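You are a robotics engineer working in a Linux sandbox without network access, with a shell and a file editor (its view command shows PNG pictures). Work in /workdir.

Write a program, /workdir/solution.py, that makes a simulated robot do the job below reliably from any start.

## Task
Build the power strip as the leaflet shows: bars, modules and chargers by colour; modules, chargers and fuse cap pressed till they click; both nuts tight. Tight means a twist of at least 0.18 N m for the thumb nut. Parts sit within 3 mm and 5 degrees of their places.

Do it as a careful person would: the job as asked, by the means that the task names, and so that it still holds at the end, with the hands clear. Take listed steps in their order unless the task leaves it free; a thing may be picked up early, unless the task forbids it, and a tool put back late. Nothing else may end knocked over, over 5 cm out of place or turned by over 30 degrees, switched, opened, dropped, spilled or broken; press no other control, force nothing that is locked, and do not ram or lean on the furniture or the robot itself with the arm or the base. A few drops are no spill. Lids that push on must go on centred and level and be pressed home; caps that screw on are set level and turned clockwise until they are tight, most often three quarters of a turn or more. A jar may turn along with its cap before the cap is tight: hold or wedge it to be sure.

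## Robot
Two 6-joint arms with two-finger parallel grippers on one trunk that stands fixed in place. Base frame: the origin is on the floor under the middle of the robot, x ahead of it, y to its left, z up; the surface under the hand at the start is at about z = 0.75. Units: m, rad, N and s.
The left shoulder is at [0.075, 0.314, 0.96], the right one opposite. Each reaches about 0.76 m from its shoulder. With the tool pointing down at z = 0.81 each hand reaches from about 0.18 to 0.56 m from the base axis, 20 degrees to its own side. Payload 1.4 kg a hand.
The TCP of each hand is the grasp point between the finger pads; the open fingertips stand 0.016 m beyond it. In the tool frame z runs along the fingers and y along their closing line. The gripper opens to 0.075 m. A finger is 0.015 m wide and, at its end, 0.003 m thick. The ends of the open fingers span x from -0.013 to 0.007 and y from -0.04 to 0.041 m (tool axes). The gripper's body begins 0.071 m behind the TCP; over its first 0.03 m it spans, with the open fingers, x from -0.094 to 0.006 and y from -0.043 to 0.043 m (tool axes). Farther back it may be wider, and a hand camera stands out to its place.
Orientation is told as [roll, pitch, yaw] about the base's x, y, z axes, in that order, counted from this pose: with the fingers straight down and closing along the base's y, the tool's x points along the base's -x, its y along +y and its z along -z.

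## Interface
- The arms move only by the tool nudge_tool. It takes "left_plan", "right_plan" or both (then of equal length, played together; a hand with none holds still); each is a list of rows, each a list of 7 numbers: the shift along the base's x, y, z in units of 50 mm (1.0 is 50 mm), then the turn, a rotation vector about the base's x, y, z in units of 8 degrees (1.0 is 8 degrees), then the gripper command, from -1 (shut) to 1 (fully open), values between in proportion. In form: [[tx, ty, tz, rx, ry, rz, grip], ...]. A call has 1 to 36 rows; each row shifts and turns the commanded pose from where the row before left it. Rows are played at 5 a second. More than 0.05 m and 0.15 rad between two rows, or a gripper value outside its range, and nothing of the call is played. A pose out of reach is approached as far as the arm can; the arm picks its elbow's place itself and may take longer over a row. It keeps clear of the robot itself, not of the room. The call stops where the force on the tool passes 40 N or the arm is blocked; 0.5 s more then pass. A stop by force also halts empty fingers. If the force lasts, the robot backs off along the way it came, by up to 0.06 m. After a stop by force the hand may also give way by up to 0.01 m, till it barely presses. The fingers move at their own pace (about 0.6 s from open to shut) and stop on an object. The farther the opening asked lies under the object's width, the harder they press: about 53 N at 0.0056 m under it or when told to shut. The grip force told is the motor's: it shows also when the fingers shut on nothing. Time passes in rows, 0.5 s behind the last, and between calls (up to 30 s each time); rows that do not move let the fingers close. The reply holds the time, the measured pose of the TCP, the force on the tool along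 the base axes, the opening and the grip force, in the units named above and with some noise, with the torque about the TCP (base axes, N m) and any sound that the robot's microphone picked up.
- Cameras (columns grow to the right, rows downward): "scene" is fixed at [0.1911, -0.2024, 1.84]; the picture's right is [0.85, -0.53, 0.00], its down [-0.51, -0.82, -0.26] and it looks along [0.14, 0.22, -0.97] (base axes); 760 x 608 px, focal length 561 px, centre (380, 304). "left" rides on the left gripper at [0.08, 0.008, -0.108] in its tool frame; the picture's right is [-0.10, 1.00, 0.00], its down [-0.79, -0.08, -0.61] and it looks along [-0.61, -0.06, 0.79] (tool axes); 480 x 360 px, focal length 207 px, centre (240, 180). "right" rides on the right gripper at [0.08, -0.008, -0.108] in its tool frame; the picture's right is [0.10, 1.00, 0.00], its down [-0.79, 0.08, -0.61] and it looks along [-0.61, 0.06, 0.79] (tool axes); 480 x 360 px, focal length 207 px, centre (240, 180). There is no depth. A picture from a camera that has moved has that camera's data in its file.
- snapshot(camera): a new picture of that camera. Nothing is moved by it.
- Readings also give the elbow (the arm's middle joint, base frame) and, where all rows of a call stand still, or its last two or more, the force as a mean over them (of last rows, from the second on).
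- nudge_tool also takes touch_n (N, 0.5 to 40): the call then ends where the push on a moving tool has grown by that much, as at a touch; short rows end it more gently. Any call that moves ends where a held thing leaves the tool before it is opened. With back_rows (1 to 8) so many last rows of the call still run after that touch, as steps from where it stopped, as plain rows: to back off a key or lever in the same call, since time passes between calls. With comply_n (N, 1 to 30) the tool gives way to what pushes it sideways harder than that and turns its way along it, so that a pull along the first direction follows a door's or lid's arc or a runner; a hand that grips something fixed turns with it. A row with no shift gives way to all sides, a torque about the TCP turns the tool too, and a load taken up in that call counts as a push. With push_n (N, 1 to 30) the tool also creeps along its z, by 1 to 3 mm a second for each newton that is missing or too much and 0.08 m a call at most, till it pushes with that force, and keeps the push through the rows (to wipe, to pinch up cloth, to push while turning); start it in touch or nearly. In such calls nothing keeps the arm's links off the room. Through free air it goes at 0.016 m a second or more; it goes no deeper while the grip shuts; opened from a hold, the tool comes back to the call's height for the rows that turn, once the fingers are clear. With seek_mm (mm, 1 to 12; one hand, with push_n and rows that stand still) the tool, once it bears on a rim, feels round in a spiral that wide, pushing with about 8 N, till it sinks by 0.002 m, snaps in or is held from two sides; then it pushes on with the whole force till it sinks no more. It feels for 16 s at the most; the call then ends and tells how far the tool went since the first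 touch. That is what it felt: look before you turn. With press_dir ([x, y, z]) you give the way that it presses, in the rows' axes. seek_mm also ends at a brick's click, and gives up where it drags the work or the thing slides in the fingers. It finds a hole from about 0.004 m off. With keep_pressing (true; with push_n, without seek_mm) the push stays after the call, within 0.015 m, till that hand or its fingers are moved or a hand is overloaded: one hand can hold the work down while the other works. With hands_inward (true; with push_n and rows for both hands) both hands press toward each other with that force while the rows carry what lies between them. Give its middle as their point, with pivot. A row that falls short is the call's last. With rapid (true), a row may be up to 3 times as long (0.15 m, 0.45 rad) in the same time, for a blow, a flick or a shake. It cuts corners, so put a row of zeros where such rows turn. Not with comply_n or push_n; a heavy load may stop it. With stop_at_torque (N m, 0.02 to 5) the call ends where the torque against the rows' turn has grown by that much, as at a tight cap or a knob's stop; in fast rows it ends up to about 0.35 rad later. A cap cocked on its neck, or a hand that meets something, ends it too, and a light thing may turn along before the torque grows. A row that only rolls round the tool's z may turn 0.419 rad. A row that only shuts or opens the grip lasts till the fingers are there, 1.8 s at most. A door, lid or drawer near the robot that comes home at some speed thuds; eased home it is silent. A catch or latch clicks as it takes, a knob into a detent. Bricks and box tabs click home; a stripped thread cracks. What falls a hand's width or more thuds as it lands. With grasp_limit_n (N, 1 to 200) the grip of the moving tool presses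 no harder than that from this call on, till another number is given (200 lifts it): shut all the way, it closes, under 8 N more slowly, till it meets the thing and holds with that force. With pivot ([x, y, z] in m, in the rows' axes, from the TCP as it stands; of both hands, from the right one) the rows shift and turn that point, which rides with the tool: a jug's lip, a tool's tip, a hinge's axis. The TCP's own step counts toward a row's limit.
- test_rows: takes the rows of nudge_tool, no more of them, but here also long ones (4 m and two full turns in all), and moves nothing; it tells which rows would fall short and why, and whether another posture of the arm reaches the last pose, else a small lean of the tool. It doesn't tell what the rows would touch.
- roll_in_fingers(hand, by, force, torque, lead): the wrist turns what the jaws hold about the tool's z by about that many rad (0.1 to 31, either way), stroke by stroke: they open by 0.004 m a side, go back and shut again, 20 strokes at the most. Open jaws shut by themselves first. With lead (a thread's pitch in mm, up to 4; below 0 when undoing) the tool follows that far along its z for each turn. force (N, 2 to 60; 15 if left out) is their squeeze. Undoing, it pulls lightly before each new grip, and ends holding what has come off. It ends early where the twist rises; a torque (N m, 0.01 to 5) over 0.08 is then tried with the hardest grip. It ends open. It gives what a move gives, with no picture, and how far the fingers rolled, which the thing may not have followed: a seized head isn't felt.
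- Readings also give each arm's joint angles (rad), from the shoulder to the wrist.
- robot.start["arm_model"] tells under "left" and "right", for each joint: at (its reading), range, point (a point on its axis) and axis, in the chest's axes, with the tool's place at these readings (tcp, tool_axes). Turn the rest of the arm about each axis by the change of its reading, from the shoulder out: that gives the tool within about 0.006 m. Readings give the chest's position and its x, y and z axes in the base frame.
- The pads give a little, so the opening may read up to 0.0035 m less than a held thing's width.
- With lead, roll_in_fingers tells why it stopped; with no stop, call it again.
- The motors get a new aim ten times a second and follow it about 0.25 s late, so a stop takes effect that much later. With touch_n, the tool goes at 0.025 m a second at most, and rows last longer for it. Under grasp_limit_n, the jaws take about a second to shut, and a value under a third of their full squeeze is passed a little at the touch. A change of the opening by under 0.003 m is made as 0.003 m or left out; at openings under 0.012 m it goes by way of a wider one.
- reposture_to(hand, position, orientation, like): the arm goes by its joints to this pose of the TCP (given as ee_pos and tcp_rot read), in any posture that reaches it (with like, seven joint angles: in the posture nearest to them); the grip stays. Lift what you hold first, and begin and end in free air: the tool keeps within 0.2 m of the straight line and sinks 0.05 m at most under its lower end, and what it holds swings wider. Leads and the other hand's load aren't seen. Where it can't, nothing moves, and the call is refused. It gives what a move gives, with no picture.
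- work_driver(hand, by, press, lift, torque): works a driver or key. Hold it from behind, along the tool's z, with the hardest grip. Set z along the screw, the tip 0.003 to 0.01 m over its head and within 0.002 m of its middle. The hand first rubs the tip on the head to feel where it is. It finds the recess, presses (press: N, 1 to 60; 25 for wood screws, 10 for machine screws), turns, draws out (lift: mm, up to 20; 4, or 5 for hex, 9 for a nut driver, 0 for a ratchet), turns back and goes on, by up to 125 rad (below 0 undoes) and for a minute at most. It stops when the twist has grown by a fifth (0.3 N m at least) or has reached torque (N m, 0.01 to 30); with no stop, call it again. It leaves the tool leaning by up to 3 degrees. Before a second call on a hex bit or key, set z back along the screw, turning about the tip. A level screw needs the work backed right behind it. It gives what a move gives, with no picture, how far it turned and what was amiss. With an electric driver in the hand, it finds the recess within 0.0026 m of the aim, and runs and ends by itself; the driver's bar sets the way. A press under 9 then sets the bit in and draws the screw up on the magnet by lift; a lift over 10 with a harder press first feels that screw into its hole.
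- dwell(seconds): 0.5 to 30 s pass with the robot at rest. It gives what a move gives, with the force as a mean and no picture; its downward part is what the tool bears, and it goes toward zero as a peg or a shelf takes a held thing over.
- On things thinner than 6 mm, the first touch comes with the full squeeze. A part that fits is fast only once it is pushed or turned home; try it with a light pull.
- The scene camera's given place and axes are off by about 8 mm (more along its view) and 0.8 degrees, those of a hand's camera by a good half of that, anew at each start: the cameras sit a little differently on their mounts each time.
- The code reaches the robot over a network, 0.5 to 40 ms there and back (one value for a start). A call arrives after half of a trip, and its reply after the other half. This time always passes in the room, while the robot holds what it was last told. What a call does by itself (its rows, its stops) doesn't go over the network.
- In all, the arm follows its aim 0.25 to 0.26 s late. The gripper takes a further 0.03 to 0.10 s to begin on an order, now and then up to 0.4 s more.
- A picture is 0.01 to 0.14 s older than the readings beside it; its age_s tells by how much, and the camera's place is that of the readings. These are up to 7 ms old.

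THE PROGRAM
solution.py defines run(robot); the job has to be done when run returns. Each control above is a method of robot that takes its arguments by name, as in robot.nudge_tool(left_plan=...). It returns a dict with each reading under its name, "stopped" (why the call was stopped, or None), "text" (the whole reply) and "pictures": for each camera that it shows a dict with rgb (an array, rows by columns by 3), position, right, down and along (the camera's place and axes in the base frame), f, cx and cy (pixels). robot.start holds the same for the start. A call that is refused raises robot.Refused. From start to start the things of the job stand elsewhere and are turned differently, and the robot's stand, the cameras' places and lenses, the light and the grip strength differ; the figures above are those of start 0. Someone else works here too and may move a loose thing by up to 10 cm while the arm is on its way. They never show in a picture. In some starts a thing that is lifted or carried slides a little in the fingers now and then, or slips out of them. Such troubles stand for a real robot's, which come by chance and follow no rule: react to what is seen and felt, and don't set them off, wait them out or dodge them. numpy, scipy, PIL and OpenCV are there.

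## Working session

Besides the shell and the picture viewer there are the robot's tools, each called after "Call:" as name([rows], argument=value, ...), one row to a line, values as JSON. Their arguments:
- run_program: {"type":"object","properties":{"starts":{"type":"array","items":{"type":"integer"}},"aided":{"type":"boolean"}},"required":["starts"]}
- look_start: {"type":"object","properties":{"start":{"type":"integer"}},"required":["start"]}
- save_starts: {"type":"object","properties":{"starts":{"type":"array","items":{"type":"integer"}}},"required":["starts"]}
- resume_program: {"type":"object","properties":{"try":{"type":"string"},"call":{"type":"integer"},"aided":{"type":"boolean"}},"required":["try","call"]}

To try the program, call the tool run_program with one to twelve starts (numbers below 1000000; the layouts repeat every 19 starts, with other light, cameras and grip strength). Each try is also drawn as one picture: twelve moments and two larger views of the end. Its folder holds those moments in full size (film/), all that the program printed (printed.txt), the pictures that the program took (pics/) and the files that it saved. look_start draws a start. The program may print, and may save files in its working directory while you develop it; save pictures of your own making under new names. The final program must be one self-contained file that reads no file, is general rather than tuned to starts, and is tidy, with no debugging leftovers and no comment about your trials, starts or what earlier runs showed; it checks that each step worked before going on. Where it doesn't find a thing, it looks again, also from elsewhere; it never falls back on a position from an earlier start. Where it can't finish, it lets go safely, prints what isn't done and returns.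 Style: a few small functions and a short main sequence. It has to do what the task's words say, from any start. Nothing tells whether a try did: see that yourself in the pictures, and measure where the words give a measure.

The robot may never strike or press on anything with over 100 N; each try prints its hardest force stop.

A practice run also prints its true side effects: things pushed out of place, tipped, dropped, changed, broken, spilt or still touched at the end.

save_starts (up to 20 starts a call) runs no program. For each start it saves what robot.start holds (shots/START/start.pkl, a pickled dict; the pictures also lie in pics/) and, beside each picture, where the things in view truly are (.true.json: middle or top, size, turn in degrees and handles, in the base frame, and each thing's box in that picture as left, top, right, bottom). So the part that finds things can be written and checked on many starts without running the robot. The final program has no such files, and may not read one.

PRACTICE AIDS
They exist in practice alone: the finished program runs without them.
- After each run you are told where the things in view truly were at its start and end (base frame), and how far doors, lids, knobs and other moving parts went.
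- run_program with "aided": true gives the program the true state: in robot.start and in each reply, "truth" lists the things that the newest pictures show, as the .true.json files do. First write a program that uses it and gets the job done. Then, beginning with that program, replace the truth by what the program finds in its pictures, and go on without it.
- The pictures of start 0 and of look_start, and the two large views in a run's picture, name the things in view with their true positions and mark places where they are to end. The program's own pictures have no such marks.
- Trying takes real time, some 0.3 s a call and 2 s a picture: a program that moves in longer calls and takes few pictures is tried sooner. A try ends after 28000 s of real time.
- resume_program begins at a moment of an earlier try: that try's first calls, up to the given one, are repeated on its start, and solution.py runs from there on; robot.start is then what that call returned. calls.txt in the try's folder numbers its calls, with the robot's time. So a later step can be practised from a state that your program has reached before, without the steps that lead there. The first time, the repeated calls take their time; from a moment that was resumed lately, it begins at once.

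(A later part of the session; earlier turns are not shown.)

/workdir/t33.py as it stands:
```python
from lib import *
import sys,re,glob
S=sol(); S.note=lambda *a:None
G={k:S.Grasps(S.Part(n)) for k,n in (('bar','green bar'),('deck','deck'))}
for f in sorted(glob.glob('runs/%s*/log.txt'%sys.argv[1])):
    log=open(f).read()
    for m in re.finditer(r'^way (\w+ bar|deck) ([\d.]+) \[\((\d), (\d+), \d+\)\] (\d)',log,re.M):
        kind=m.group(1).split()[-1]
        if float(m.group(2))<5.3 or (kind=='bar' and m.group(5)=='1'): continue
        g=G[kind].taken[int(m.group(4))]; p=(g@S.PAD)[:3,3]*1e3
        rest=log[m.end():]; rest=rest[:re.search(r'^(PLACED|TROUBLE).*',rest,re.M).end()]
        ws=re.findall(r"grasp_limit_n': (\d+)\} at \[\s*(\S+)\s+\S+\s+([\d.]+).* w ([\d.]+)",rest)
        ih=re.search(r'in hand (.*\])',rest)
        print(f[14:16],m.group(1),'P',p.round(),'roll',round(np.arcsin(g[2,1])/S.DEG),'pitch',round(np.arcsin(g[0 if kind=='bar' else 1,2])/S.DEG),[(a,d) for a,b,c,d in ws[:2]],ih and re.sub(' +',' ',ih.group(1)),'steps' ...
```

```bash
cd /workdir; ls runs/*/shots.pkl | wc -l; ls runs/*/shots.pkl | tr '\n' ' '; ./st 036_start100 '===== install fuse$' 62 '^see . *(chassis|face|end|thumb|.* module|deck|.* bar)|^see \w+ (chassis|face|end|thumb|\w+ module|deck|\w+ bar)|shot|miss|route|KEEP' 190
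```

```text
41
runs/007_start19/shots.pkl runs/007_start20/shots.pkl runs/007_start22/shots.pkl runs/007_start26/shots.pkl runs/008_start24/shots.pkl runs/008_start25/shots.pkl runs/008_start27/shots.pkl runs/008_start28/shots.pkl runs/008_start29/shots.pkl runs/008_start30/shots.pkl runs/008_start33/shots.pkl runs/008_start36/shots.pkl runs/008_start37/shots.pkl runs/009_start21/shots.pkl runs/010_start21/shots.pkl runs/012_start21/shots.pkl runs/013_start21/shots.pkl runs/014_start21/shots.pkl runs/015_start21/shots.pkl runs/018_start39/shots.pkl runs/018_start41/shots.pkl runs/018_start45/shots.pkl runs/019_start41/shots.pkl runs/020_start39/shots.pkl runs/023_start40/shots.pkl runs/024_start40/shots.pkl runs/025_start40/shots.pkl runs/026_start40/shots.pkl runs/027_start40/shots.pkl runs/028_start40/shots.pkl runs/029_start40/shots.pkl runs/030_start40/shots.pkl runs/031_start40/shots.pkl runs/032_start60/shots.pkl runs/032_start62/shots.pkl runs/032_start64/shots.pkl runs/032_start68/shots.pkl runs/032_start74/shots.pkl runs/033_start75/shots.pkl runs/034_start86/shots.pkl runs/036_start113/shots.pkl ===== install fuse
way fuse 4.4913 [(0, 336, 11)] 24 2
#1056 1613.3 r 20 at [262.5 -479.4 952.2] lag [-1.9 0.9 -1.8] F [1.6 -0.7 0. ] w 40.9 felt [-8.1 5.2 2.7 0.9 2.1 0.2]
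#1057 1617.0 l 15 at [553.7 258.2 832. ] lag [-11.9 2. -8. ] F [-3.4 -0. -0.2] w 31.1 felt [36.6 -2. 18.3 1.1 -8. 0.4]
see left fuse holder 125 0.75 False [1.1 -0.4 -0.3 0.3 0. -0. ]
see left fuse 41 0.95 False [-0.1 -0.1 0. -0.1 -0.2 -0.2]
#1059 1618.3 l 3 at [549.6 257.8 810.1] lag [-13.5 1.8 -10.2] F [0.3 0.1 0.2] w 20.0 felt [10.8 -2.4 8.7 1.1 -2.4 0.7]
#1060 1619.2 l 2 at [548.8 257.5 808. ] lag [-11.7 1.1 -6.2] F [-4.3 0.5 0.5] w 20.0 felt [41. -4.1 16.5 0.5 -9.1 0.4]
see left fuse holder 124 0.9 False [0.3 -0.7 -0.2 0.3 -0. -0.1]
see left fuse 43 0.94 False [-0.1 -0.1 0.1 -0.2 -0.1 -0.1]
#1062 1620.5 l 3 at [548.4 257.4 789.9] lag [-12.6 2.1 -8.9] F [0.9 0.1 0.5] w 20.0
see left fuse holder 119 0.88 False [0.2 -0.2 -0.1 0.3 -0.1 -0.1]
see left fuse 43 0.9 False [-0.1 -0.1 0.1 -0.1 -0. -0. ]
 TRUE fuse est [551.6 256.3 769.7] 92.9 true {[0.548, 0.257, 0.769], 'yaw': -87.0, 'tilt': 0}
#1064 1621.8 l 2 {G: 200} at [547.8 257.1 788.4] lag [-12.1 2.1 -7.2] F [-0.7 -0.1 0.5] w 5.3 felt [17. -2. 7.8 0.9 -3.8 0.6]
#1065 1623.7 l 7 at [548.7 257.5 817.2] lag [-10.4 3.3 0.3] F [0. 0.3 -0.1] w 5.3 felt [11.3 -5.5 0.4 0.7 -2.2 0.2]
see left fuse 50 0.88 False [0. -0. 0.1 -0.3 0. -0. ]
see left fuse holder 129 0.82 False [0.6 0.2 -0. 0.2 0. -0. ]
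 TRUE fuse est [552.2 256.5 798.2] 93.0 true {[0.549, 0.257, 0.798], 'yaw': -87.0, 'tilt': 0}
in hand [-1.7 0. -1.2 0. 0. -0. ] 0.0053
#1067 1627.4 l 14 at [522. 47.4 874.3] lag [-12.5 1.8 -5.7] F [-1.9 0.6 -0.4] w 5.3 felt [26.2 -6.5 12. -1.6 -6.2 0.7]
#1068 1631.7 r 18 at [529.1 -158.7 889.6] lag [-1.6 0.6 -1.8] F [-1.3 -0.2 -0.3] w 20.0 felt [11.8 1.7 6. 0.7 -3.4 0.2]
see right fuse 35 0.92 False [0.4 -0.1 -0.5 -0.4 -0.3 -0.4]
see left fuse 51 0.86 False [0. 0. 0. 0. 0. 0.]
see left fuse 51 0.83 False [0. 0. 0. 0. 0. 0.]
see right fuse 33 0.96 False [-0. 0. 0. -0.1 -0.1 -0.1]
#1073 1636.3 l 3 at [523.8 46.4 858.1] lag [-12.7 2.2 -7.7] F [0.3 -1. -0.2] w 5.3 felt [12.1 3.1 7.5 0.2 -2.4 0.8]
 off 40.6 [-1.2 -0. 25.3 -0. -0.6 0. ] [0. 0.] False [0.3 -1. -0.2]
see left fuse 51 0.75 False [0. 0. 0. 0. 0. 0.]
see right fuse 33 0.87 False [-0. -0.1 0.1 -0.1 -0.1 -0.1]
#1076 1639.4 l 3 at [523.9 45.4 851.9] lag [-13.4 1.9 -7.1] F [0.7 -0.4 0.9] w 5.3
 off 25.3 [-0.4 0. 19.1 0.1 -0.3 0.1] [0. 0.] False [0.7 -0.4 0.9]
see left fuse 50 0.81 False [0. 0. 0. 0. 0. 0.]
see right fuse 33 0.92 False [-0. -0.1 0. -0. -0. -0. ]
#1079 1642.7 l 3 at [524.3 45. 847.7] lag [-14. 1.9 -7.2] F [0.4 -0.5 2.8] w 5.3 felt [6.7 4.4 -5.2 0.9 -0.7 0.3]
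 off 19.0 [-0.1 0.4 14.9 0. -0.2 -0.1] [0. -0.] False [0.4 -0.5 2.8]
see left fuse 44 0.79 False [0. 0. 0. 0. 0. 0.]
see right fuse 26 0.86 False [-0. -0.1 0.1 -0.1 -0. -0.1]
#1082 1645.8 l 3 at [524.3 44.9 847.5] lag [-14.3 2. -10.8] F [0.8 0.7 1.8] w 5.3
 off 14.7 [0.1 0.5 14.5 0.3 -0.3 0.1] [0. -0.] False [0.8 0.7 1.8]
see left fuse 44 0.8 False [0. 0. 0. 0. 0. 0.]
see right fuse 25 0.0 False [0. 0. 0. 0. 0. 0.]
#1085 1648.9 l 3 at [524.3 44.7 847.7] lag [-15.2 1.5 -14.2] F [2. -0.3 3.7] w 5.3
 off 14.7 [0.4 0.6 14.8 0.6 -0.4 0. ] [0. 0.] False [2. -0.3 3.7]
see left fuse 44 0.79 False [0. 0. 0. 0. 0. 0.]
see right fuse 25 0.88 False [-0. -0.1 0.1 -0. -0. -0. ]
#1088 1652.1 l 4 at [524.4 45. 846.1] lag [-17.2 2.5 -24.2] F [-0.5 1. 4.8] w 5.3 felt [11.5 -4. 6.6 -0.7 -2.5 0.4]
 off [0.1 0.9 13.1 0.8 -0.4 0.1]
#1089 1654.0 l 7 at [523.7 46.4 840.9] lag [-42.5 18. -53.7] F [-1.9 0.7 10.6] w 5.3 felt [30.3 -10. 13.5 -2.2 -6.6 0.7]
#1090 1656.0 l 7 at [522.5 47.4 830.5] lag [-62.2 28.4 -75.7] F [1. 0.1 18.4] w 5.3 felt [12.1 -4.1 4.8 -0.7 -2.8 0.3]
#1091 1657.9 l 7 at [519.5 49.8 822.9] lag [-82.5 39.7 -104. ] F [-0.5 0.5 27.6] w 5.3 felt [18.6 -5.6 4.5 -0.9 -3.9 0.3]
#1092 1659.2 l 4 at [519.5 49.9 822.5] lag [-83.6 40.2 -109.1] F [-1.5 0.8 29.2] w 5.3 felt [22.1 -6.2 4.9 -1.2 -4.9 0.2]
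#1093 1661.9 l 11 at [523.4 46.4 832.8] lag [-23.2 8.9 -24.7] F [-1.3 0.2 3.6] w 5.3 felt [22.5 -5.2 11.7 -1.5 -5.2 0.7]
#1094 1663.0 l 3 at [524. 45.7 833.2] lag [-14.3 3.2 -5.8] F [0.4 -0.6 2. ] w 5.3
see left fuse 24 0.68 True [1.8 22.8 -4.9 -16.1 0.6 0.8]
PRESSED False 30 [5. 6.6 22.4 13.2 -11.2 -0.6]
#1097 1666.6 l 5 at [519.4 44.7 833.6] lag [-40.8 18.3 -4.4] F [0.9 0.2 -0.4] w 5.1 felt [29.6 -15.9 3.5 -3.5 -6.7 0.4] heard: pop
 off 14.4 [3.5 0.7 21.1 6.5 -4.6 -0.2] [-0. 0.] True [0.9 0.2 -0.4]
see left fuse 37 0.66 False [0. 0. 0. 0. 0. 0.]
#1100 1669.7 l 3 at [521.4 44.2 834. ] lag [-50. 25.2 -13.5] F [2.5 -2.2 1.1] w 5.1 felt [26.6 -7.4 6.3 -2.3 -6.2 0.2]
 off 21.7 [5. 6.5 21.5 6.7 -4.2 -0.1] [-0. 0.] False [2.5 -2.2 1.1]
see left fuse 37 0.66 False [0. 0. 0. 0. 0. 0.]
```

```bash
cd /workdir && X='^see \w+ (chassis|face|end|thumb|\w+ module|deck|\w+ bar)|shot|miss|route|KEEP'; ./st 036_start98 '===== install fuse$' 75 "$X" 150 | sed -E 's/ felt \[[^]]*\]//; s/lag \[[^]]*\] //'
```

```text
===== install fuse
way fuse 3.0033 [(0, 399, 11)] 24 2
#1104 1711.5 r 16 at [255.6 -485.7 948.6] F [0.6 -0.6 -0.2] w 40.9
#1105 1714.5 l 12 at [447.7 359.9 826.7] F [-1.5 -0.4 0.1] w 31.1
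see left fuse holder 124 0.77 False [-0.1 -0.6 -0.1 0.2 0. 0.1]
see left fuse 38 0.93 False [0.1 0.1 -0. 0. 0.1 0.1]
#1107 1715.9 l 3 at [446.8 360.1 806.9] F [-0.1 0. -0.3] w 20.0
see left fuse holder 124 0.71 False [-0.1 -0.5 -0. 0.2 0. 0. ]
see left fuse 38 0.89 False [0. 0.1 -0. 0.1 0. -0. ]
#1109 1717.2 l 3 at [445.3 360.2 790.4] F [-0.4 -1. -0.2] w 20.0
see left fuse holder 112 0.71 False [0.1 -0.5 -0. 0.2 0.1 0. ]
see left fuse 40 0.95 False [0.1 0. 0. 0. -0. -0. ]
 TRUE fuse est [446.2 360.1 769.6] 92.8 true {[0.448, 0.357, 0.769], 'yaw': -87.0, 'tilt': 0}
#1111 1718.5 l 2 {G: 200} at [445.4 360.3 790.6] F [-0.7 -0. 0.3] w 4.8
#1112 1720.5 l 7 at [446.3 360.6 819. ] F [-0.5 0.1 -0.3] w 4.8
see left fuse 30 0.44 True [0. 0. 0. 0. 0. 0.]
see left fuse holder 127 0.78 False [0. 0.1 0. 0.1 0. 0. ]
TROUBLE fuse it is not held as it should be
see left fuse 31 0.34 True [0. 0. 0. 0. 0. 0.]
see left fuse holder 127 0.79 False [0. -0. 0. 0.1 0. 0. ]
#1115 1722.5 l 4 at [446.7 360.1 809.3] F [-0.2 0. 0.8] w 4.8
see left fuse 31 0.66 False [-0.1 -0.4 0.6 -0.1 -0. -0. ]
see left fuse holder 124 0.75 False [-0.1 -0.1 0. 0.2 0. 0. ]
#1117 1723.9 l 3 at [445.2 360.5 795.7] F [-0.8 1.1 0.6] w 4.8
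#1118 1725.0 l 3 at [444.7 360. 790.1] F [0.2 -0.3 1.5] w 4.8
#1119 1726.2 l 2 {G: 200} at [442.8 359.3 787. ] F [-1.1 -0.2 0.5] w 19.8
#1120 1727.7 l 5 at [443.7 359.5 833. ] F [1. -0.1 0. ] w 19.8
way fuse 3.006 [(0, 329, 12)] 24 2
#1121 1729.7 l 5 at [445.4 361.1 827.2] F [0.3 0. 0.4] w 30.8
see left fuse holder 120 0.79 False [-0.4 -0.2 -0.1 0.1 -0. 0. ]
see left fuse 39 0.83 False [0. 0. 0. 0. 0. 0.]
#1123 1731.0 l 3 at [446.1 360.1 806.7] F [0.8 0.1 0.4] w 20.7
see left fuse holder 118 0.75 False [-0.3 -0.1 0. 0.1 -0. -0. ]
see left fuse 39 0.92 False [0. 0. 0. 0. 0. 0.]
#1125 1732.4 l 3 at [445.3 360. 789.6] F [0.1 -0.9 0.6] w 20.7
see left fuse holder 106 0.74 False [-0.1 -0.3 0. 0.1 -0.1 -0. ]
see left fuse 41 0.86 False [0. 0. 0. 0. 0. 0.]
 TRUE fuse est [446.2 360.1 769.6] 92.8 true {[0.448, 0.357, 0.769], 'yaw': -87.0, 'tilt': 0}
#1127 1733.7 l 2 {G: 200} at [445.5 359.7 789.9] F [0.2 0. 0.3] w 4.8
#1128 1735.7 l 7 at [444.9 359.6 820.1] F [0.1 0.1 -0.2] w 4.8
see left fuse 38 0.63 False [1.3 12. 7.1 0.6 -0.5 -0.5]
see left fuse holder 125 0.71 False [0.1 -0. -0. 0.1 0. -0. ]
 TRUE fuse est [458.5 358. 800.9] 92.8 true {[0.447, 0.357, 0.799], 'yaw': -87.0, 'tilt': 0}
in hand [-14.6 -0.1 -2.5 0.7 0.5 -0. ] 0.0048
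#1130 1739.8 l 16 at [415. 149.9 874.4] F [0.5 -0.2 0.2] w 4.8
#1131 1745.1 r 23 at [426.9 -60.1 888.1] F [-0.9 -0.4 -0. ] w 20.0
see right fuse 53 0.24 False [0. 0. 0. 0. 0. 0.]
see left fuse 32 0.59 False [0. 0. 0. 0. 0. 0.]
see left fuse 32 0.61 False [0. 0. 0. 0. 0. 0.]
see right fuse 52 0.22 False [0. 0. 0. 0. 0. 0.]
#1136 1749.6 l 3 at [414.5 151.6 859.4] F [0.3 -0.6 0. ] w 4.8
 off 40.2 [0.5 -0.2 26.2 0.1 -0.3 -0.2] [0. 0.] False [0.3 -0.6 0. ]
see left fuse 32 0.77 True [0.4 8.7 -1.6 -12. 0.7 0.6]
see right fuse 38 0.24 False [0. 0. 0. 0. 0. 0.]
#1139 1753.3 l 4 at [414.4 153. 851.9] F [-1.8 1.4 -0.8] w 4.8
 off 33.2 [-1.2 -0.7 21.5 -0. 0.3 -0.2] [0. 0.] False [-1.8 1.4 -0.8]
see left fuse 35 0.53 True [0.5 9.7 -9.7 -8.7 0.1 0.7]
see right fuse 27 0.15 False [0. 0. 0. 0. 0. 0.]
#1142 1756.7 l 4 at [416.2 150.9 841.3] F [-2.5 2.2 1.9] w 4.8
 off 33.7 [1.3 3. 21.7 1. -0.3 0.4] [0. 0.] False [-2.5 2.2 1.9]
see left fuse 35 0.78 True [-0.3 10.5 -25.8 5.7 -0.5 -1. ]
#1145 1759.6 l 3 at [412.3 152.3 840.1] F [4.4 -1.5 10.9] w 4.8
 off 49.6 [0.3 -0.6 49.7 -0.1 0.1 0. ] [0. 0.] False [4.4 -1.5 10.9]
see left fuse 48 0.82 False [0. 0. 0. 0. 0. 0.]
#1148 1762.8 l 3 at [411. 153. 843.5] F [0.3 -1.2 2. ] w 4.8
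 off 51.1 [-0.4 -1.8 53. -0.4 0.2 -0.2] [-0. 0.] True [0.3 -1.2 2. ]
see left fuse 48 0.87 False [0. 0. 0. 0. 0. 0.]
#1151 1765.8 l 3 at [412.6 152.1 839.7] F [5.1 -2.5 13.3] w 4.8
 off 51.8 [0.6 -0.3 49.4 0.2 -0.1 -0. ] [-0. 0.] False [5.1 -2.5 13.3]
see left fuse 48 0.85 False [0. 0. 0. 0. 0. 0.]
#1154 1768.7 l 3 at [411.2 152.6 840.2] F [1.6 -1.3 15.7] w 4.8
 off 51.0 [-0. -1.6 49.9 0.2 -0.2 -0.1] [-0. 0.] False [1.6 -1.3 15.7]
see left fuse 48 0.81 False [0. 0. 0. 0. 0. 0.]
#1157 1771.5 l 3 at [411.4 152.9 840.8] F [1.7 -0.7 14.4] w 4.8
 off 51.0 [-0.2 -1.4 50.4 -0.2 0.2 0.1] [-0. 0.] False [1.7 -0.7 14.4]
```

```bash
cd /workdir && X='^see \w+ (chassis|face|end|thumb|\w+ module|deck|\w+ bar)|shot|miss|route|KEEP'; ./st 036_start105 '===== install fuse$' 100 "$X" 150 | sed -E 's/ felt \[[^]]*\]//; s/lag \[[^]]*\] //' | tail -88
```

```text
see left fuse holder 115 0.77 False [0.1 -0.5 -0. 0.2 0. 0. ]
see left fuse 40 0.93 False [-0. -0. 0.1 0. 0.1 0. ]
 TRUE fuse est [498.4 458.4 769.3] 92.9 true {[0.498, 0.457, 0.769], 'yaw': -87.0, 'tilt': 0}
#1220 1782.0 l 2 {G: 200} at [497.7 458.6 790.2] F [-2.5 -0.9 0.4] w 4.8
#1221 1784.0 l 7 at [497.5 458.5 818.5] F [3.6 2. -0.1] w 4.8
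see left fuse 32 0.61 True [1.5 16.4 -1.6 -21.6 0.8 1. ]
see left fuse holder 130 0.72 False [0.6 0.1 0. 0.1 0.1 -0. ]
 TRUE fuse est [503.5 459.9 808. ] 93.1 true {[0.498, 0.457, 0.797], 'yaw': -87.0, 'tilt': 0}
in hand [-12.9 0.4 -11.3 0.8 -21.6 0.3] 0.0048
#1224 1787.2 l 16 at [526.1 252.1 842.2] F [1.2 0.1 -0. ] w 4.8 left hand out of reach, approached as far as the arm can: row 12 (r
#1225 1793.8 r 25 at [461.5 20.3 890.2] F [-2.2 -1.6 -0.7] w 20.1
see right fuse 24 0.28 False [0. 0. 0. 0. 0. 0.]
see left fuse 33 0.52 False [0. 0. 0. 0. 0. 0.]
see left fuse 33 0.51 False [0. 0. 0. 0. 0. 0.]
see right fuse 24 0.22 False [0. 0. 0. 0. 0. 0.]
#1231 1796.7 l 5 at [516.1 250.4 843. ] F [0.5 0.1 -0.2] w 4.8 left hand out of reach, approached as far as the arm can: row 1 (ro
 off 16.5 [-3.8 45.2 17.9 15.7 -2.1 1.1] [0. 0.] False [0.5 0.1 -0.2]
see left fuse 33 0.49 False [0. 0. 0. 0. 0. 0.]
see right fuse 24 0.15 False [0. 0. 0. 0. 0. 0.]
#1235 1799.6 l 4 at [503.2 248.7 842.9] F [4.5 0.9 0.7] w 4.8 left hand out of reach, approached as far as the arm can: row 2 (ro
 off 17.5 [-2.8 32.4 17.8 15.6 -1.8 0.5] [0. 0.] False [4.5 0.9 0.7]
see left fuse 33 0.57 False [0. 0. 0. 0. 0. 0.]
see right fuse 24 0.16 False [0. 0. 0. 0. 0. 0.]
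#1239 1802.5 l 3 at [506.3 248.3 842.5] F [6.3 0.5 2.4] w 4.8 left hand out of reach, approached as far as the arm can: row 1 (r
 off 17.5 [-2.8 35.1 17.6 16. -1.5 0.5] [-0. 0.] True [6.3 0.5 2.4]
see left fuse 33 0.58 False [0. 0. 0. 0. 0. 0.]
see right fuse 23 0.16 False [0. 0. 0. 0. 0. 0.]
#1243 1805.3 l 4 at [506.3 248.2 842.4] F [5.5 0.7 1.8] w 4.8 left hand out of reach, approached as far as the arm can: row 1 (r
 off 17.6 [-2.8 35.1 17.5 16.1 -1.4 0.4] [-0. 0.] False [5.5 0.7 1.8]
see left fuse 33 0.56 False [0. 0. 0. 0. 0. 0.]
see right fuse 23 0.24 False [0. 0. 0. 0. 0. 0.]
#1247 1808.2 l 3 at [505.7 247.9 842.3] F [3.6 1.2 0.5] w 4.8 left hand out of reach, approached as far as the arm can: row 1 (row
 off 17.6 [-2.6 34.8 17.5 16.5 -1.4 0.2] [0. -0.7] True [3.6 1.2 0.5]
see left fuse 33 0.59 False [0. 0. 0. 0. 0. 0.]
see right fuse 24 0.17 False [0. 0. 0. 0. 0. 0.]
#1251 1811.1 l 4 at [505.9 248.1 842.6] F [6.7 0.7 2.5] w 4.8 left hand out of reach, approached as far as the arm can: row 1 (ro
 off 17.7 [-2.8 35. 17.7 16.6 -1.4 0.3] [0. -0.7] False [6.7 0.7 2.5]
see left fuse 33 0.57 False [0. 0. 0. 0. 0. 0.]
see right fuse 24 0.18 False [0. 0. 0. 0. 0. 0.]
#1255 1814.2 l 3 at [505.5 247.9 842.7] F [6.3 1.3 1.1] w 4.8 left hand out of reach, approached as far as the arm can: row 1 (row
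 off 17.7 [-2.6 34.7 17.9 16.9 -1.4 0.2] [0.3 0.9] True [6.3 1.3 1.1]
see left fuse 33 0.57 False [0. 0. 0. 0. 0. 0.]
see right fuse 24 0.19 False [0. 0. 0. 0. 0. 0.]
#1259 1817.3 l 4 at [505.5 247.9 842.5] F [5.2 1.2 0.9] w 4.8 left hand out of reach, approached as far as the arm can: row 1 (ro
 off 17.8 [-2.7 34.8 17.8 17.1 -1.3 0.2] [0.3 0.9] False [5.2 1.2 0.9]
see left fuse 33 0.6 False [0. 0. 0. 0. 0. 0.]
see right fuse 24 0.18 False [0. 0. 0. 0. 0. 0.]
#1263 1820.4 l 3 at [505.1 247.8 842.7] F [8.8 1. 3.2] w 4.8 left hand out of reach, approached as far as the arm can: row 1 (row
 off 17.9 [-2.6 34.5 18. 17.2 -1.3 0.1] [0.3 0.9] False [8.8 1. 3.2]
see left fuse 33 0.56 False [0. 0. 0. 0. 0. 0.]
see right fuse 24 0.18 False [0. 0. 0. 0. 0. 0.]
#1267 1823.3 l 3 at [505.5 247.8 842.7] F [6.9 0.9 2.4] w 4.8 left hand out of reach, approached as far as the arm can: row 1 (r
 off 18.0 [-2.5 35. 18. 17.3 -1.3 0.1] [-0.7 -0.4] True [6.9 0.9 2.4]
see left fuse 33 0.57 False [0. 0. 0. 0. 0. 0.]
see right fuse 24 0.21 False [0. 0. 0. 0. 0. 0.]
#1271 1826.4 l 4 at [505.1 247.5 842.5] F [6.7 0.9 2.1] w 4.8 left hand out of reach, approached as far as the arm can: row 1 (r
 off 18.0 [-2.2 34.6 17.9 17.5 -1.4 -0. ] [-0.7 -0.4] False [6.7 0.9 2.1]
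see left fuse 33 0.57 False [0. 0. 0. 0. 0. 0.]
see right fuse 24 0.2 False [0. 0. 0. 0. 0. 0.]
#1275 1829.4 l 3 at [504.9 247.5 842.7] F [6. 1.1 1.4] w 4.8 left hand out of reach, approached as far as the arm can: row 1 (row
 off 18.0 [-2.4 34.4 18.1 17.6 -0.9 -0.3] [0.6 -0.5] True [6. 1.1 1.4]
see left fuse 33 0.57 False [0. 0. 0. 0. 0. 0.]
see right fuse 24 0.19 False [0. 0. 0. 0. 0. 0.]
#1279 1832.5 l 4 at [504.8 247.2 842.7] F [8.6 0.5 3.5] w 4.8 left hand out of reach, approached as far as the arm can: row 1 (r
 off 18.0 [-2.1 34.3 18.1 17.6 -1. -0.4] [0.6 -0.5] False [8.6 0.5 3.5]
see left fuse 33 0.57 False [0. 0. 0. 0. 0. 0.]
see right fuse 24 0.18 False [0. 0. 0. 0. 0. 0.]
#1283 1835.5 l 3 at [505. 247.4 842.8] F [8.8 1. 3.6] w 4.8 left hand out of reach, approached as far as the arm can: row 1 (row
 off 18.0 [-2.3 34.5 18.1 17.7 -0.9 -0.4] [-0.2 1.5] True [8.8 1. 3.6]
see left fuse 33 0.62 False [0. 0. 0. 0. 0. 0.]
see right fuse 24 0.21 False [0. 0. 0. 0. 0. 0.]
#1287 1838.4 l 3 at [504.9 247.4 842.7] F [8.8 0.4 4.2] w 4.8 left hand out of reach, approached as far as the arm can: row 1 (r
 off 18.1 [-2.4 34.6 18.1 17.9 -0.9 -0.4] [-0.2 1.5] False [8.8 0.4 4.2]
see left fuse 33 0.58 False [0. 0. 0. 0. 0. 0.]
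see right fuse 24 0.2 False [0. 0. 0. 0. 0. 0.]
#1291 1841.4 l 3 at [504.7 247.3 842.9] F [8.9 0.7 3.6] w 4.8 left hand out of reach, approached as far as the arm can: row 1 (r
 off 18.2 [-2.3 34.4 18.3 18. -0.9 -0.4] [-0.4 -1.7] True [8.9 0.7 3.6]
see left fuse 33 0.62 False [0. 0. 0. 0. 0. 0.]
see right fuse 24 0.2 False [0. 0. 0. 0. 0. 0.]
#1295 1844.5 l 3 at [504.6 247.3 842.8] F [6.8 0.6 1.8] w 4.8 left hand out of reach, approached as far as the arm can: row 1 (ro
 off 18.3 [-2.2 34.1 18.2 17.8 -0.9 -0.4] [-0.4 -1.7] False [6.8 0.6 1.8]
see left fuse 33 0.62 False [0. 0. 0. 0. 0. 0.]
see right fuse 24 0.18 False [0. 0. 0. 0. 0. 0.]
#1299 1847.7 l 3 at [504.6 247.3 842.5] F [8.6 1.1 3.9] w 4.8 left hand out of reach, approached as far as the arm can: row 1 (ro
 off 18.2 [-2.3 34.3 17.9 18. -0.9 -0.4] [0.9 1. ] True [8.6 1.1 3.9]
see left fuse 33 0.57 False [0. 0. 0. 0. 0. 0.]
see right fuse 24 0.19 False [0. 0. 0. 0. 0. 0.]
#1303 1850.8 l 3 at [504.3 247. 842.8] F [9.4 0.8 4.5] w 4.8 left hand out of reach, approached as far as the arm can: row 1 (ro
```

```bash
cd /workdir && X='^see \w+ (chassis|face|end|thumb|\w+ module|deck|fuse)|shot|miss|route|KEEP'; ./st 036_start102 '===== install green bar' 34 "$X" 170 | sed -E 's/ felt \[[^]]*\]//; s/lag \[[^]]*\] //'; echo; ./st 036_start98 '===== install green bar' 30 "$X" 170 | sed -E 's/ felt \[[^]]*\]//; s/lag \[[^]]*\] //' | grep -v ^see
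```

```text
===== install green bar
way green bar 11.3463 [(0, 2362, 1)] 1 2
#98 185.2 r 19 at [259.2 -479.1 949.3] F [0.8 -1.1 -0.4] w 19.7
#99 188.6 l 14 at [504.3 316.2 797.1] F [-2.3 0.1 0.3] w 43.4
see left green bar 500 0.99 False [-0.3 0.1 0.2 -0.1 -0. -0. ]
#101 189.9 l 3 at [505. 315.9 776.2] F [0.4 -0.9 0.1] w 32.3
see left green bar 492 0.94 False [-0.2 -0.7 -0.1 -0. 0. -0. ]
#103 191.0 l 2 at [504.7 316.7 776.4] F [-0.9 0.6 -0.7] w 32.3
#104 191.9 l 2 at [505.3 316.4 768.6] F [-1.9 0.2 1.7] w 32.3
#105 193.0 l 3 at [505.1 316.1 767.9] F [-1.4 -0.2 5.3] w 32.3
#106 194.2 l 2 {G: 200} at [500.4 315.8 767.5] F [-2.1 -1. 5.3] w 20.4
#107 195.1 l 2 at [500.3 315.4 767.4] F [-0.2 0.1 6.3] w 20.4
see left green bar 350 0.9 False [-7.7 1.6 0.3 -0.3 -1.6 2.1]
 TRUE green bar est [510.1 272.2 751.7] 96.2 true {[0.501, 0.27, 0.751], 'yaw': -86.0, 'tilt': 90}
#109 196.6 l 2 {G: 15} at [506.8 317. 766.7] F [-0.5 -0.1 5.8] w 17.5
#111 198.8 l 7 at [507.1 317.2 782.6] F [0.2 0. 0. ] w 0.0 stopped in row 4 (left hand): the held thing left the tool
TROUBLE green bar the arm was stopped
#112 200.8 l 2 {G: 200} at [507.1 317.2 782.6] F [-0.1 -0. -0.1] w 15.0
#113 202.4 l 5 at [507.8 316.4 828.1] F [-0.1 -0.4 -0.8] w 15.0
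#114 205.8 l 14 at [515.9 241.1 922.1] F [-1.7 0.7 -0.6] w 15.0
#116 208.5 l 10 at [390.4 267.6 924.8] F [2.1 -0.5 0.4] w 15.0
#118 212.6 l 17 at [561.5 390.3 935.2] F [-3.1 -0.9 -0.7] w 15.0
#120 215.1 l 9 at [447.3 465.6 928.8] F [2.4 0.8 0.4] w 15.0
discover green bar [0.35, 0.2, 0.2, 0.19, 0.19]
discover green bar [0.94, 0.52, 0.14, 0.13, 0.11]
discover green bar [0.94, 0.5, 0.48, 0.42, 0.13]
see left green bar 500 0.33 False [0. 0. 0. 0. 0. 0.]
see left green bar 500 0.41 False [0. 0. 0. 0. 0. 0.]
see left green bar 460 0.18 False [0. 0. 0. 0. 0. 0.]
see left green bar 278 0.89 False [-2. -0.5 -1.3 -0. 0.1 -0.1]
guess green bar [497.5 272.5 760.5] [0. 0. 1.] 0.2279
see left green bar 500 0.79 False [-2.8 6. 4.6 0.1 0.9 -0. ]
see left green bar 500 0.82 False [1.2 0.7 0.9 -0. -0.9 -0.2]
see left green bar 500 0.94 False [-0.4 0.1 -0.3 -0.1 0.1 0.1]

===== install green bar
way green bar 27.8301 [(0, 2631, 1)] 1 2
#98 173.3 r 17 at [258.8 -479.6 949.8] F [0.5 -0.9 0.5] w 20.0
#100 183.1 l 43 at [603.5 256.1 797.1] F [4.1 0. -0.8] w 43.0
#102 184.5 l 3 at [608.6 259.3 781.3] F [-3.8 -0.4 0.4] w 27.1
#103 185.4 l 2 at [605.8 258.5 777.1] F [1.7 -0.2 -0.3] w 27.1
#105 186.5 l 2 at [610.1 260.3 772.9] F [-0.4 0.7 1.4] w 27.1
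#106 187.6 l 2 at [605.2 260. 766.9] F [-3.6 -0.5 1.2] w 27.1
#107 188.5 l 2 at [605.2 260.1 768. ] F [0.7 1.7 0.8] w 27.1
#108 189.6 l 2 at [608.7 257.8 770.2] F [1.7 -0.1 0.9] w 27.1
#109 190.5 l 2 at [607.6 257.9 768. ] F [-3. -0.4 1.2] w 27.1
#110 191.9 l 4 at [605.8 258.6 766.1] F [-1.2 -0.6 4. ] w 26.9
#111 193.0 l 2 {G: 200} at [604.3 258.4 766. ] F [1.3 0.2 4.3] w 20.0
#112 194.0 l 2 at [603.5 258.5 765.8] F [-0.6 0.1 4.8] w 20.0
 TRUE green bar est [609.8 212.9 751.9] 93.4 true {[0.609, 0.211, 0.751], 'yaw': -86.0, 'tilt': 90}
#114 195.3 l 2 {G: 15} at [605.4 259.1 767.8] F [2.1 0. 5.8] w 17.5
#115 197.2 l 7 at [600.6 257.9 789.1] F [0.9 -0.3 -0.7] w 17.5
 TRUE green bar est [603.9 211.6 773.4] 93.7 true {[0.602, 0.211, 0.771], 'yaw': -86.0, 'tilt': 91}
in hand [0.8 -0.5 -0.8 0.3 0.3 -0.2] 0.0175
#118 207.8 l 46 at [374.7 -20.4 872.7] F [1.6 -1.1 -1.2] w 17.5
way green bar 6.6616 [(1, 218, 3)] 4 2
#119 212.7 r 18 at [367.1 -99.5 905.5] F [-2.7 -0. -0. ] w 28.1
#121 214.1 r 3 at [357.3 -88.8 886.5] F [-0.2 0.1 0.7] w 17.0
#123 215.7 r 4 at [344.2 -74. 867. ] F [1.7 0.4 -0.7] w 17.0
```

```bash
cd /workdir && X='^see \w+ (chassis|face|end|thumb|\w+ module|deck|fuse)|shot|route|KEEP'; ./st 036_start113 '===== install green bar' 40 "$X" 190 | sed -E 's/ felt \[[^]]*\]//'; python3 t33.py 036 | cut -c1-220
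```

```text
===== install green bar
way green bar 23.815 [(0, 4270, 3)] 4 2
#97 175.5 r 14 at [260.7 -479.5 950. ] lag [-2.7 0.4 0.3] F [0.3 -0.2 -0.5] w 20.1
#98 179.2 l 15 at [668.5 265. 819.5] lag [3.4 1.9 6.5] F [1.2 0.1 -0.1] w 28.2
see left green bar 500 0.69 False [-0.8 -0.9 0.3 -0.5 -0. 0.5]
see left blue bar 163 0.99 False [-0.1 1.6 -0.7 0.3 -0. -0.1]
#100 180.9 l 4 at [685. 266.8 803.7] lag [1.4 2.8 -2.5] F [-4. 0.5 0.7] w 12.2
 miss [0.4 -1.4 8.8 0.1 -0.4 -0.1]
#101 182.0 l 2 at [683.3 268. 797.1] lag [1.9 2.3 -1.5] F [-4.8 -0.1 0.1] w 12.2
 miss [-1.3 -0.2 2.1 -0.1 -0.1 -0.1]
#102 182.9 l 2 at [682.5 268.8 795.9] lag [2.3 2. -1.3] F [-0.8 0.1 -0.2] w 12.2
 miss [-2.1 0.6 1. 0.2 0.3 0.2]
#103 183.9 l 2 at [686.2 267.4 797.1] lag [1.7 1.5 -2. ] F [-1.6 -0.2 -0.2] w 12.2
 miss [1.6 -0.8 2.2 -0.1 -0.2 -0.2]
see left green bar 500 0.75 False [-1.1 -1.7 0.8 -0.4 0.1 0.2]
#105 185.1 l 2 at [683.9 268.3 793.9] lag [2.2 2.2 1.7] F [-1.7 -0.2 0. ] w 8.5
 miss [-1.1 -0. -0.7 -0. 0.3 -0.1]
#106 186.5 l 4 at [698.5 271.5 771.7] lag [0.7 1.6 -5. ] F [-2.6 0. 0.9] w 8.5
 miss [0.3 1.3 2.7 0. -0.3 0.1]
#107 187.4 l 2 at [698.7 271.1 771.3] lag [0.1 -0.2 -5.9] F [-1. 0. 0.1] w 8.5
 miss [0.4 0.8 2.2 0. -0.3 0.1]
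#108 188.4 l 2 at [699.9 270.7 771.2] lag [-1.4 -0.4 -6.9] F [-3.1 0.1 1.5] w 8.5
 miss [1.7 0.4 2.1 -0. -0.1 0. ]
#109 189.3 l 2 at [700.1 270.9 772. ] lag [-1. -0.5 -4. ] F [3.4 0.5 1.4] w 8.5
 miss [1.8 0.7 2.9 0. -0.4 0.1]
#110 190.3 l 2 at [699.7 270.5 770.8] lag [-5. -0.7 -11.9] F [-2. 1. 3.8] w 8.5
 miss [1.4 0.3 1.8 -0.1 -0.6 0.1]
see left green bar 363 0.34 False [0. 0. 0. 0. 0. 0.]
 TRUE green bar est [714. 189.2 759.3] 98.2 true {[0.723, 0.189, 0.751], 'yaw': -83.0, 'tilt': 90}
#112 191.7 l 2 {G: 6} at [698.9 270.6 769.6] lag [-4.3 -0.5 -10.7] F [-1.6 0.3 2. ] w 0.0
TROUBLE green bar the fingers did not close on it
#113 192.7 l 2 {G: 200} at [700.5 270.7 771.5] lag [-5.9 -0.3 -12.7] F [-2.5 0.1 0.6] w 6.1
#114 194.2 l 5 at [675. 268.3 800.2] lag [3. -0.4 7. ] F [1.9 -0.1 -0.8] w 6.1
way green bar 24.9826 [(0, 3561, 3)] 4 2
#115 202.2 l 28 at [674. 263. 806.6] lag [1.5 3.2 -0.4] F [0.6 -0.2 0. ] w 27.9
see left green bar 329 0.31 False [0. 0. 0. 0. 0. 0.]
see left blue bar 136 0.95 False [1.2 1. -0.7 -0.2 0.1 -0.1]
TROUBLE green bar it is not where it was
#117 206.4 l 16 at [515.3 244.6 919.4] lag [0.6 0.1 5.4] F [0.8 0.1 0. ] w 27.9
#119 208.7 l 8 at [562.6 388.6 935.6] lag [2.5 0.7 -0.2] F [-2.3 -0.4 -0.9] w 27.9
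10 brown bar P [80.  0.  3.] roll 18 pitch -30 [('6', '4.4'), ('200', '2.3')] [ 1.5 0.3 0.6 0.2 3.6 -0.1] steps 10 PLACED brown bar True [ 0.3  0.1 -0.5  0
10 green bar P [80.  0.  3.] roll 24 pitch -36 [('6', '6.2'), ('200', '3.7')] [ 1.5 -0.6 0.2 2.3 1.7 -0.8] steps 11 PLACED green bar True [ 0.6 -0.2  1.  -0
10 blue bar P [80.  0.  3.] roll 6 pitch -36 [('6', '2.5'), ('200', '2.5')] [-0.1 -0.5 0.6 0.2 -0.2 0.1] steps 16 PLACED blue bar True [ 0.2 -0.4 -0.3  1.
10 deck P [  0. -10.  14.] roll 0 pitch 36 [('15', '4.4'), ('200', '3.9')] [ 2. 0.1 1.1 -0.1 0.2 0. ] steps 5 PLACED deck True [ 0.4 -0.4 -0.2  0.5 -0
10 brown bar P [0. 0. 3.] roll -9 pitch 6 [('6', '3.0'), ('200', '2.2')] [-0.2 -0.1 -1.5 -0.1 0.2 0. ] steps 8 PLACED brown bar True [ 1.  -0.1 -0.4  0
10 green bar P [0. 0. 3.] roll 18 pitch -12 [('6', '3.0'), ('200', '2.2')] [-1.7 0.1 -1. 0.7 0.1 -0.2] steps 10 PLACED green bar True [-0.4 -0.2  0.7  1
10 deck P [ 0.  0. 14.] roll 0 pitch 24 [('15', '4.5'), ('200', '4.0')] [ 1.4 0.1 1.7 0. -0.1 -0.2] steps 6 PLACED deck True [ 1.2 -0.4 -0.8 -0.4  0
10 brown bar P [0. 0. 3.] roll -6 pitch 0 [('6', '2.7'), ('200', '2.0')] [-0.1 0.1 0.1 0.1 -0.3 0.1] steps 10 PLACED brown bar True [ 0.3 -0.4 -0.6  0
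10 green bar P [0. 0. 3.] roll 24 pitch 0 [('6', '2.7'), ('200', '2.0')] [-0.9 0.1 -0.1 -0.1 -0.8 0.1] steps 11 PLACED green bar True [0.2 0.1 0.6 0.7 0
10 deck P [  0. -10.  14.] roll 0 pitch 36 [('15', '4.8'), ('200', '4.8')] [ 2. -0. 0.5 0. -0.4 0.3] steps 7 PLACED deck True [-0.  -0.2 -0.4  0.1 -0
10 brown bar P [0. 1. 5.] roll 30 pitch -24 [('6', '2.8'), ('200', '2.1')] [-0.2 0. 0. 0.2 -1.6 -0.3] steps 8 PLACED brown bar True [-0.8 -0.   0.1 -0
10 green bar P [0. 0. 3.] roll 12 pitch -24 [('6', '2.9'), ('200', '2.3')] [-0.5 -0. -0.5 0.8 -0.3 -0.4] steps 7 PLACED green bar True [-0.4 -0.5  0.4  0
10 blue bar P [0. 0. 3.] roll 0 pitch -30 [('15', '2.5'), ('200', '2.5')] [ 0.6 -0.2 -0.3 0.3 -1.7 -0.6] steps 11 PLACED blue bar True [-0.4 -0.3  0.   0.
10 deck P [0. 0. 2.] roll -9 pitch 9 [('15', '55.6'), ('200', '55.1')] [-0. 0.1 0.4 0.1 -0.1 -0.1] steps 6 PLACED deck True [ 0.1 -0.7  0.9  0.  -0
11 brown bar P [0. 0. 3.] roll 15 pitch -30 [('6', '3.4'), ('200', '2.0')] [ 1.1 -0. 0.7 0.5 0.5 0.5] steps 7 PLACED brown bar True [-0.8 -0.5 -0.6 -1
11 green bar P [80.  0.  3.] roll 27 pitch -18 [('6', '0.0')] None steps 0 TROUBLE green bar the fingers did not cl
11 green bar P [80.  0.  3.] roll -27 pitch -6 [] None steps 0 TROUBLE green bar it is not where it was
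96 brown bar P [40.  0.  3.] roll 15 pitch -24 [('6', '3.6'), ('200', '2.2')] [ 0.5 0.1 -0.2 0. 0.5 -0.5] steps 18 PLACED brown bar True [ 0.  -0.7 -0.4  0
96 green bar P [80.  0.  3.] roll 21 pitch -24 [('6', '7.1')] None steps 0 TROUBLE green bar the fingers did not cl
96 green bar P [-40.   0.   3.] roll 24 pitch -42 [('6', '6.0'), ('200', '3.1')] [ 1.4 1.1 1.3 0.8 -2.5 -0.2] steps 37 PLACED green bar True [-1.5  0.   0.7  1
96 blue bar P [80.  0.  3.] roll 6 pitch -30 [('6', '10.4')] None steps 0 TROUBLE blue bar the fingers did not clo
96 blue bar P [80.  0.  3.] roll -6 pitch -12 [('6', '11.1')] None steps 0 TROUBLE blue bar the fingers did not clo
96 blue bar P [80.  0.  3.] roll 6 pitch -30 [('6', '5.9'), ('200', '2.0')] [ 1. 0.5 -0.5 0.4 -2.1 -0.4] steps 8 PLACED blue bar True [-0.9 -0.4  0.   1.
96 deck P [  0. -10.  14.] roll 0 pitch 36 [('15', '4.3'), ('200', '4.1')] [3. 0.3 0.6 0.2 1. 0.1] steps 5 PLACED deck True [-0.6 -0.9  1.   0.2 -0
98 green bar P [-80.   0.   3.] roll 0 pitch 6 [('15', '2.8'), ('200', '2.3')] [-1.5 0.2 -2.4 -0.3 0. -0.1] steps 9 PLACED green bar True [-0.1 -0.5 -0.4 -0
98 deck P [ 0. -0.  2.] roll -3 pitch 3 [('15', '55.9'), ('200', '55.4')] [ 1.3 0. -0. -0.2 0.2 0.3] steps 6 PLACED deck True [-0.5 -0.4  1.5  0.  -0
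99 deck P [0. 0. 2.] roll 0 pitch 0 [('15', '55.9'), ('200', '55.5')] [-0.7 0.2 -1.4 -1.9 0. 1.7] steps 7 PLACED deck True [-1.1 -0.5  0.9 -0.1  0
```

```bash
cd /workdir && export OMP_NUM_THREADS=1 && cat sh.py | head -40; grep -n "shot\|install\|TROUBLE" runs/032_start64/log.txt | sed -n '/install green/,$p' | head -12
```

```text
#!/usr/bin/env python3
# sh.py run idx... [-s scale] [-c x0,y0,x1,y1] [-f (fit first)] [-n (no overlay)]
from lib import *
import sys,argparse,glob
ap=argparse.ArgumentParser(); ap.add_argument('run'); ap.add_argument('idx',nargs='+',type=int); ap.add_argument('-s',type=float,default=2); ap.add_argument('-c',default='0,0,480,360'); ap.add_argument('-f',action='store_true'); ap.add_argument('-n',action='store_true'); ap.add_argument('-k',type=int,default=2)
a=ap.parse_args(); S=sol(); S.note=lambda *x:print(*[(y/S.doubt(1,1)) if isinstance(y,np.ndarray) and y.shape==(6,) else y for y in x])
run=glob.glob('runs/'+a.run+'*')[0][5:]
sh=shots(run); x0,y0,x1,y1=map(int,a.c.split(',')); ims=[]
for i in a.idx:
    d=sh[i]; w,arm,v=world_of(S,d,run)
    if a.f:
        class R: world=w; view=staticmethod(lambda arm:v); chassis=w.parts[0]
        S.look(R,arm)
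    im=cv2.warpAffine(d['pic']['rgb'],np.float32([[a.s,0,-x0*a.s],[0,a.s,-y0*a.s]]),(int((x1-x0)*a.s),int((y1-y0)*a.s)),flags=cv2.INTER_CUBIC)
    C=arm.where()@arm.mount
    for p in [] if a.n else w.parts:
        L=S.inv(C)@p.where(); e=S.visible_edges(v,p.shape,L,w.scene(C,p))
        if not len(e.points): continue
        o,wt,_=e.offsets(L,1.5)
        for u,ok in zip((v.pixels(S.apply(L,e.points))-[x0,y0])*a.s,(wt>0)&(abs(o)<.9)): cv2.circle(im,tuple(np.round(u*8).astype(int)),5,(0,255,255) if ok else (255,0,255),-1,cv2.LINE_AA,3)
    cv2.putText(im,'%d #%d'%(i%len(sh),d['call']),(4,14),0,.5,(255,255,0))
    ims.append(im)
save('a.png',montage(ims,min(a.k,len(ims))))
```

```bash
cd /workdir && export OMP_NUM_THREADS=1 && python3 sh.py 032_start64 0 1 3 4 -n -s 1.6; tail -5 runs/032_start64/log.txt | cut -c1-200; grep -c shot runs/032_start64/log.txt
```

```text
KEEP 149 trouble
#150 262.9 l 2 {'grasp_limit_n': 200} at [500.5 321.  777.1] lag [-0.1  0.2 -0.2] F [-0.3 -0.   0.1] w 15.0 stops so far: 1, the hardest at 40 N
#151 264.4 l 5  at [500.8 321.3 821.5] lag [1.4 1.2 4.8] F [-0.6  0.5 -0.7] w 15.0 stops so far: 1, the hardest at 40 N
route left 15 0.0 0.055
#152 268.3 l 16  at [260.5 479.1 950.7] lag [-2.8  0.5  1.1] F [1.1 0.6 1.1] w 15.0 stops so far: 1, the hardest at 40 N
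61
```

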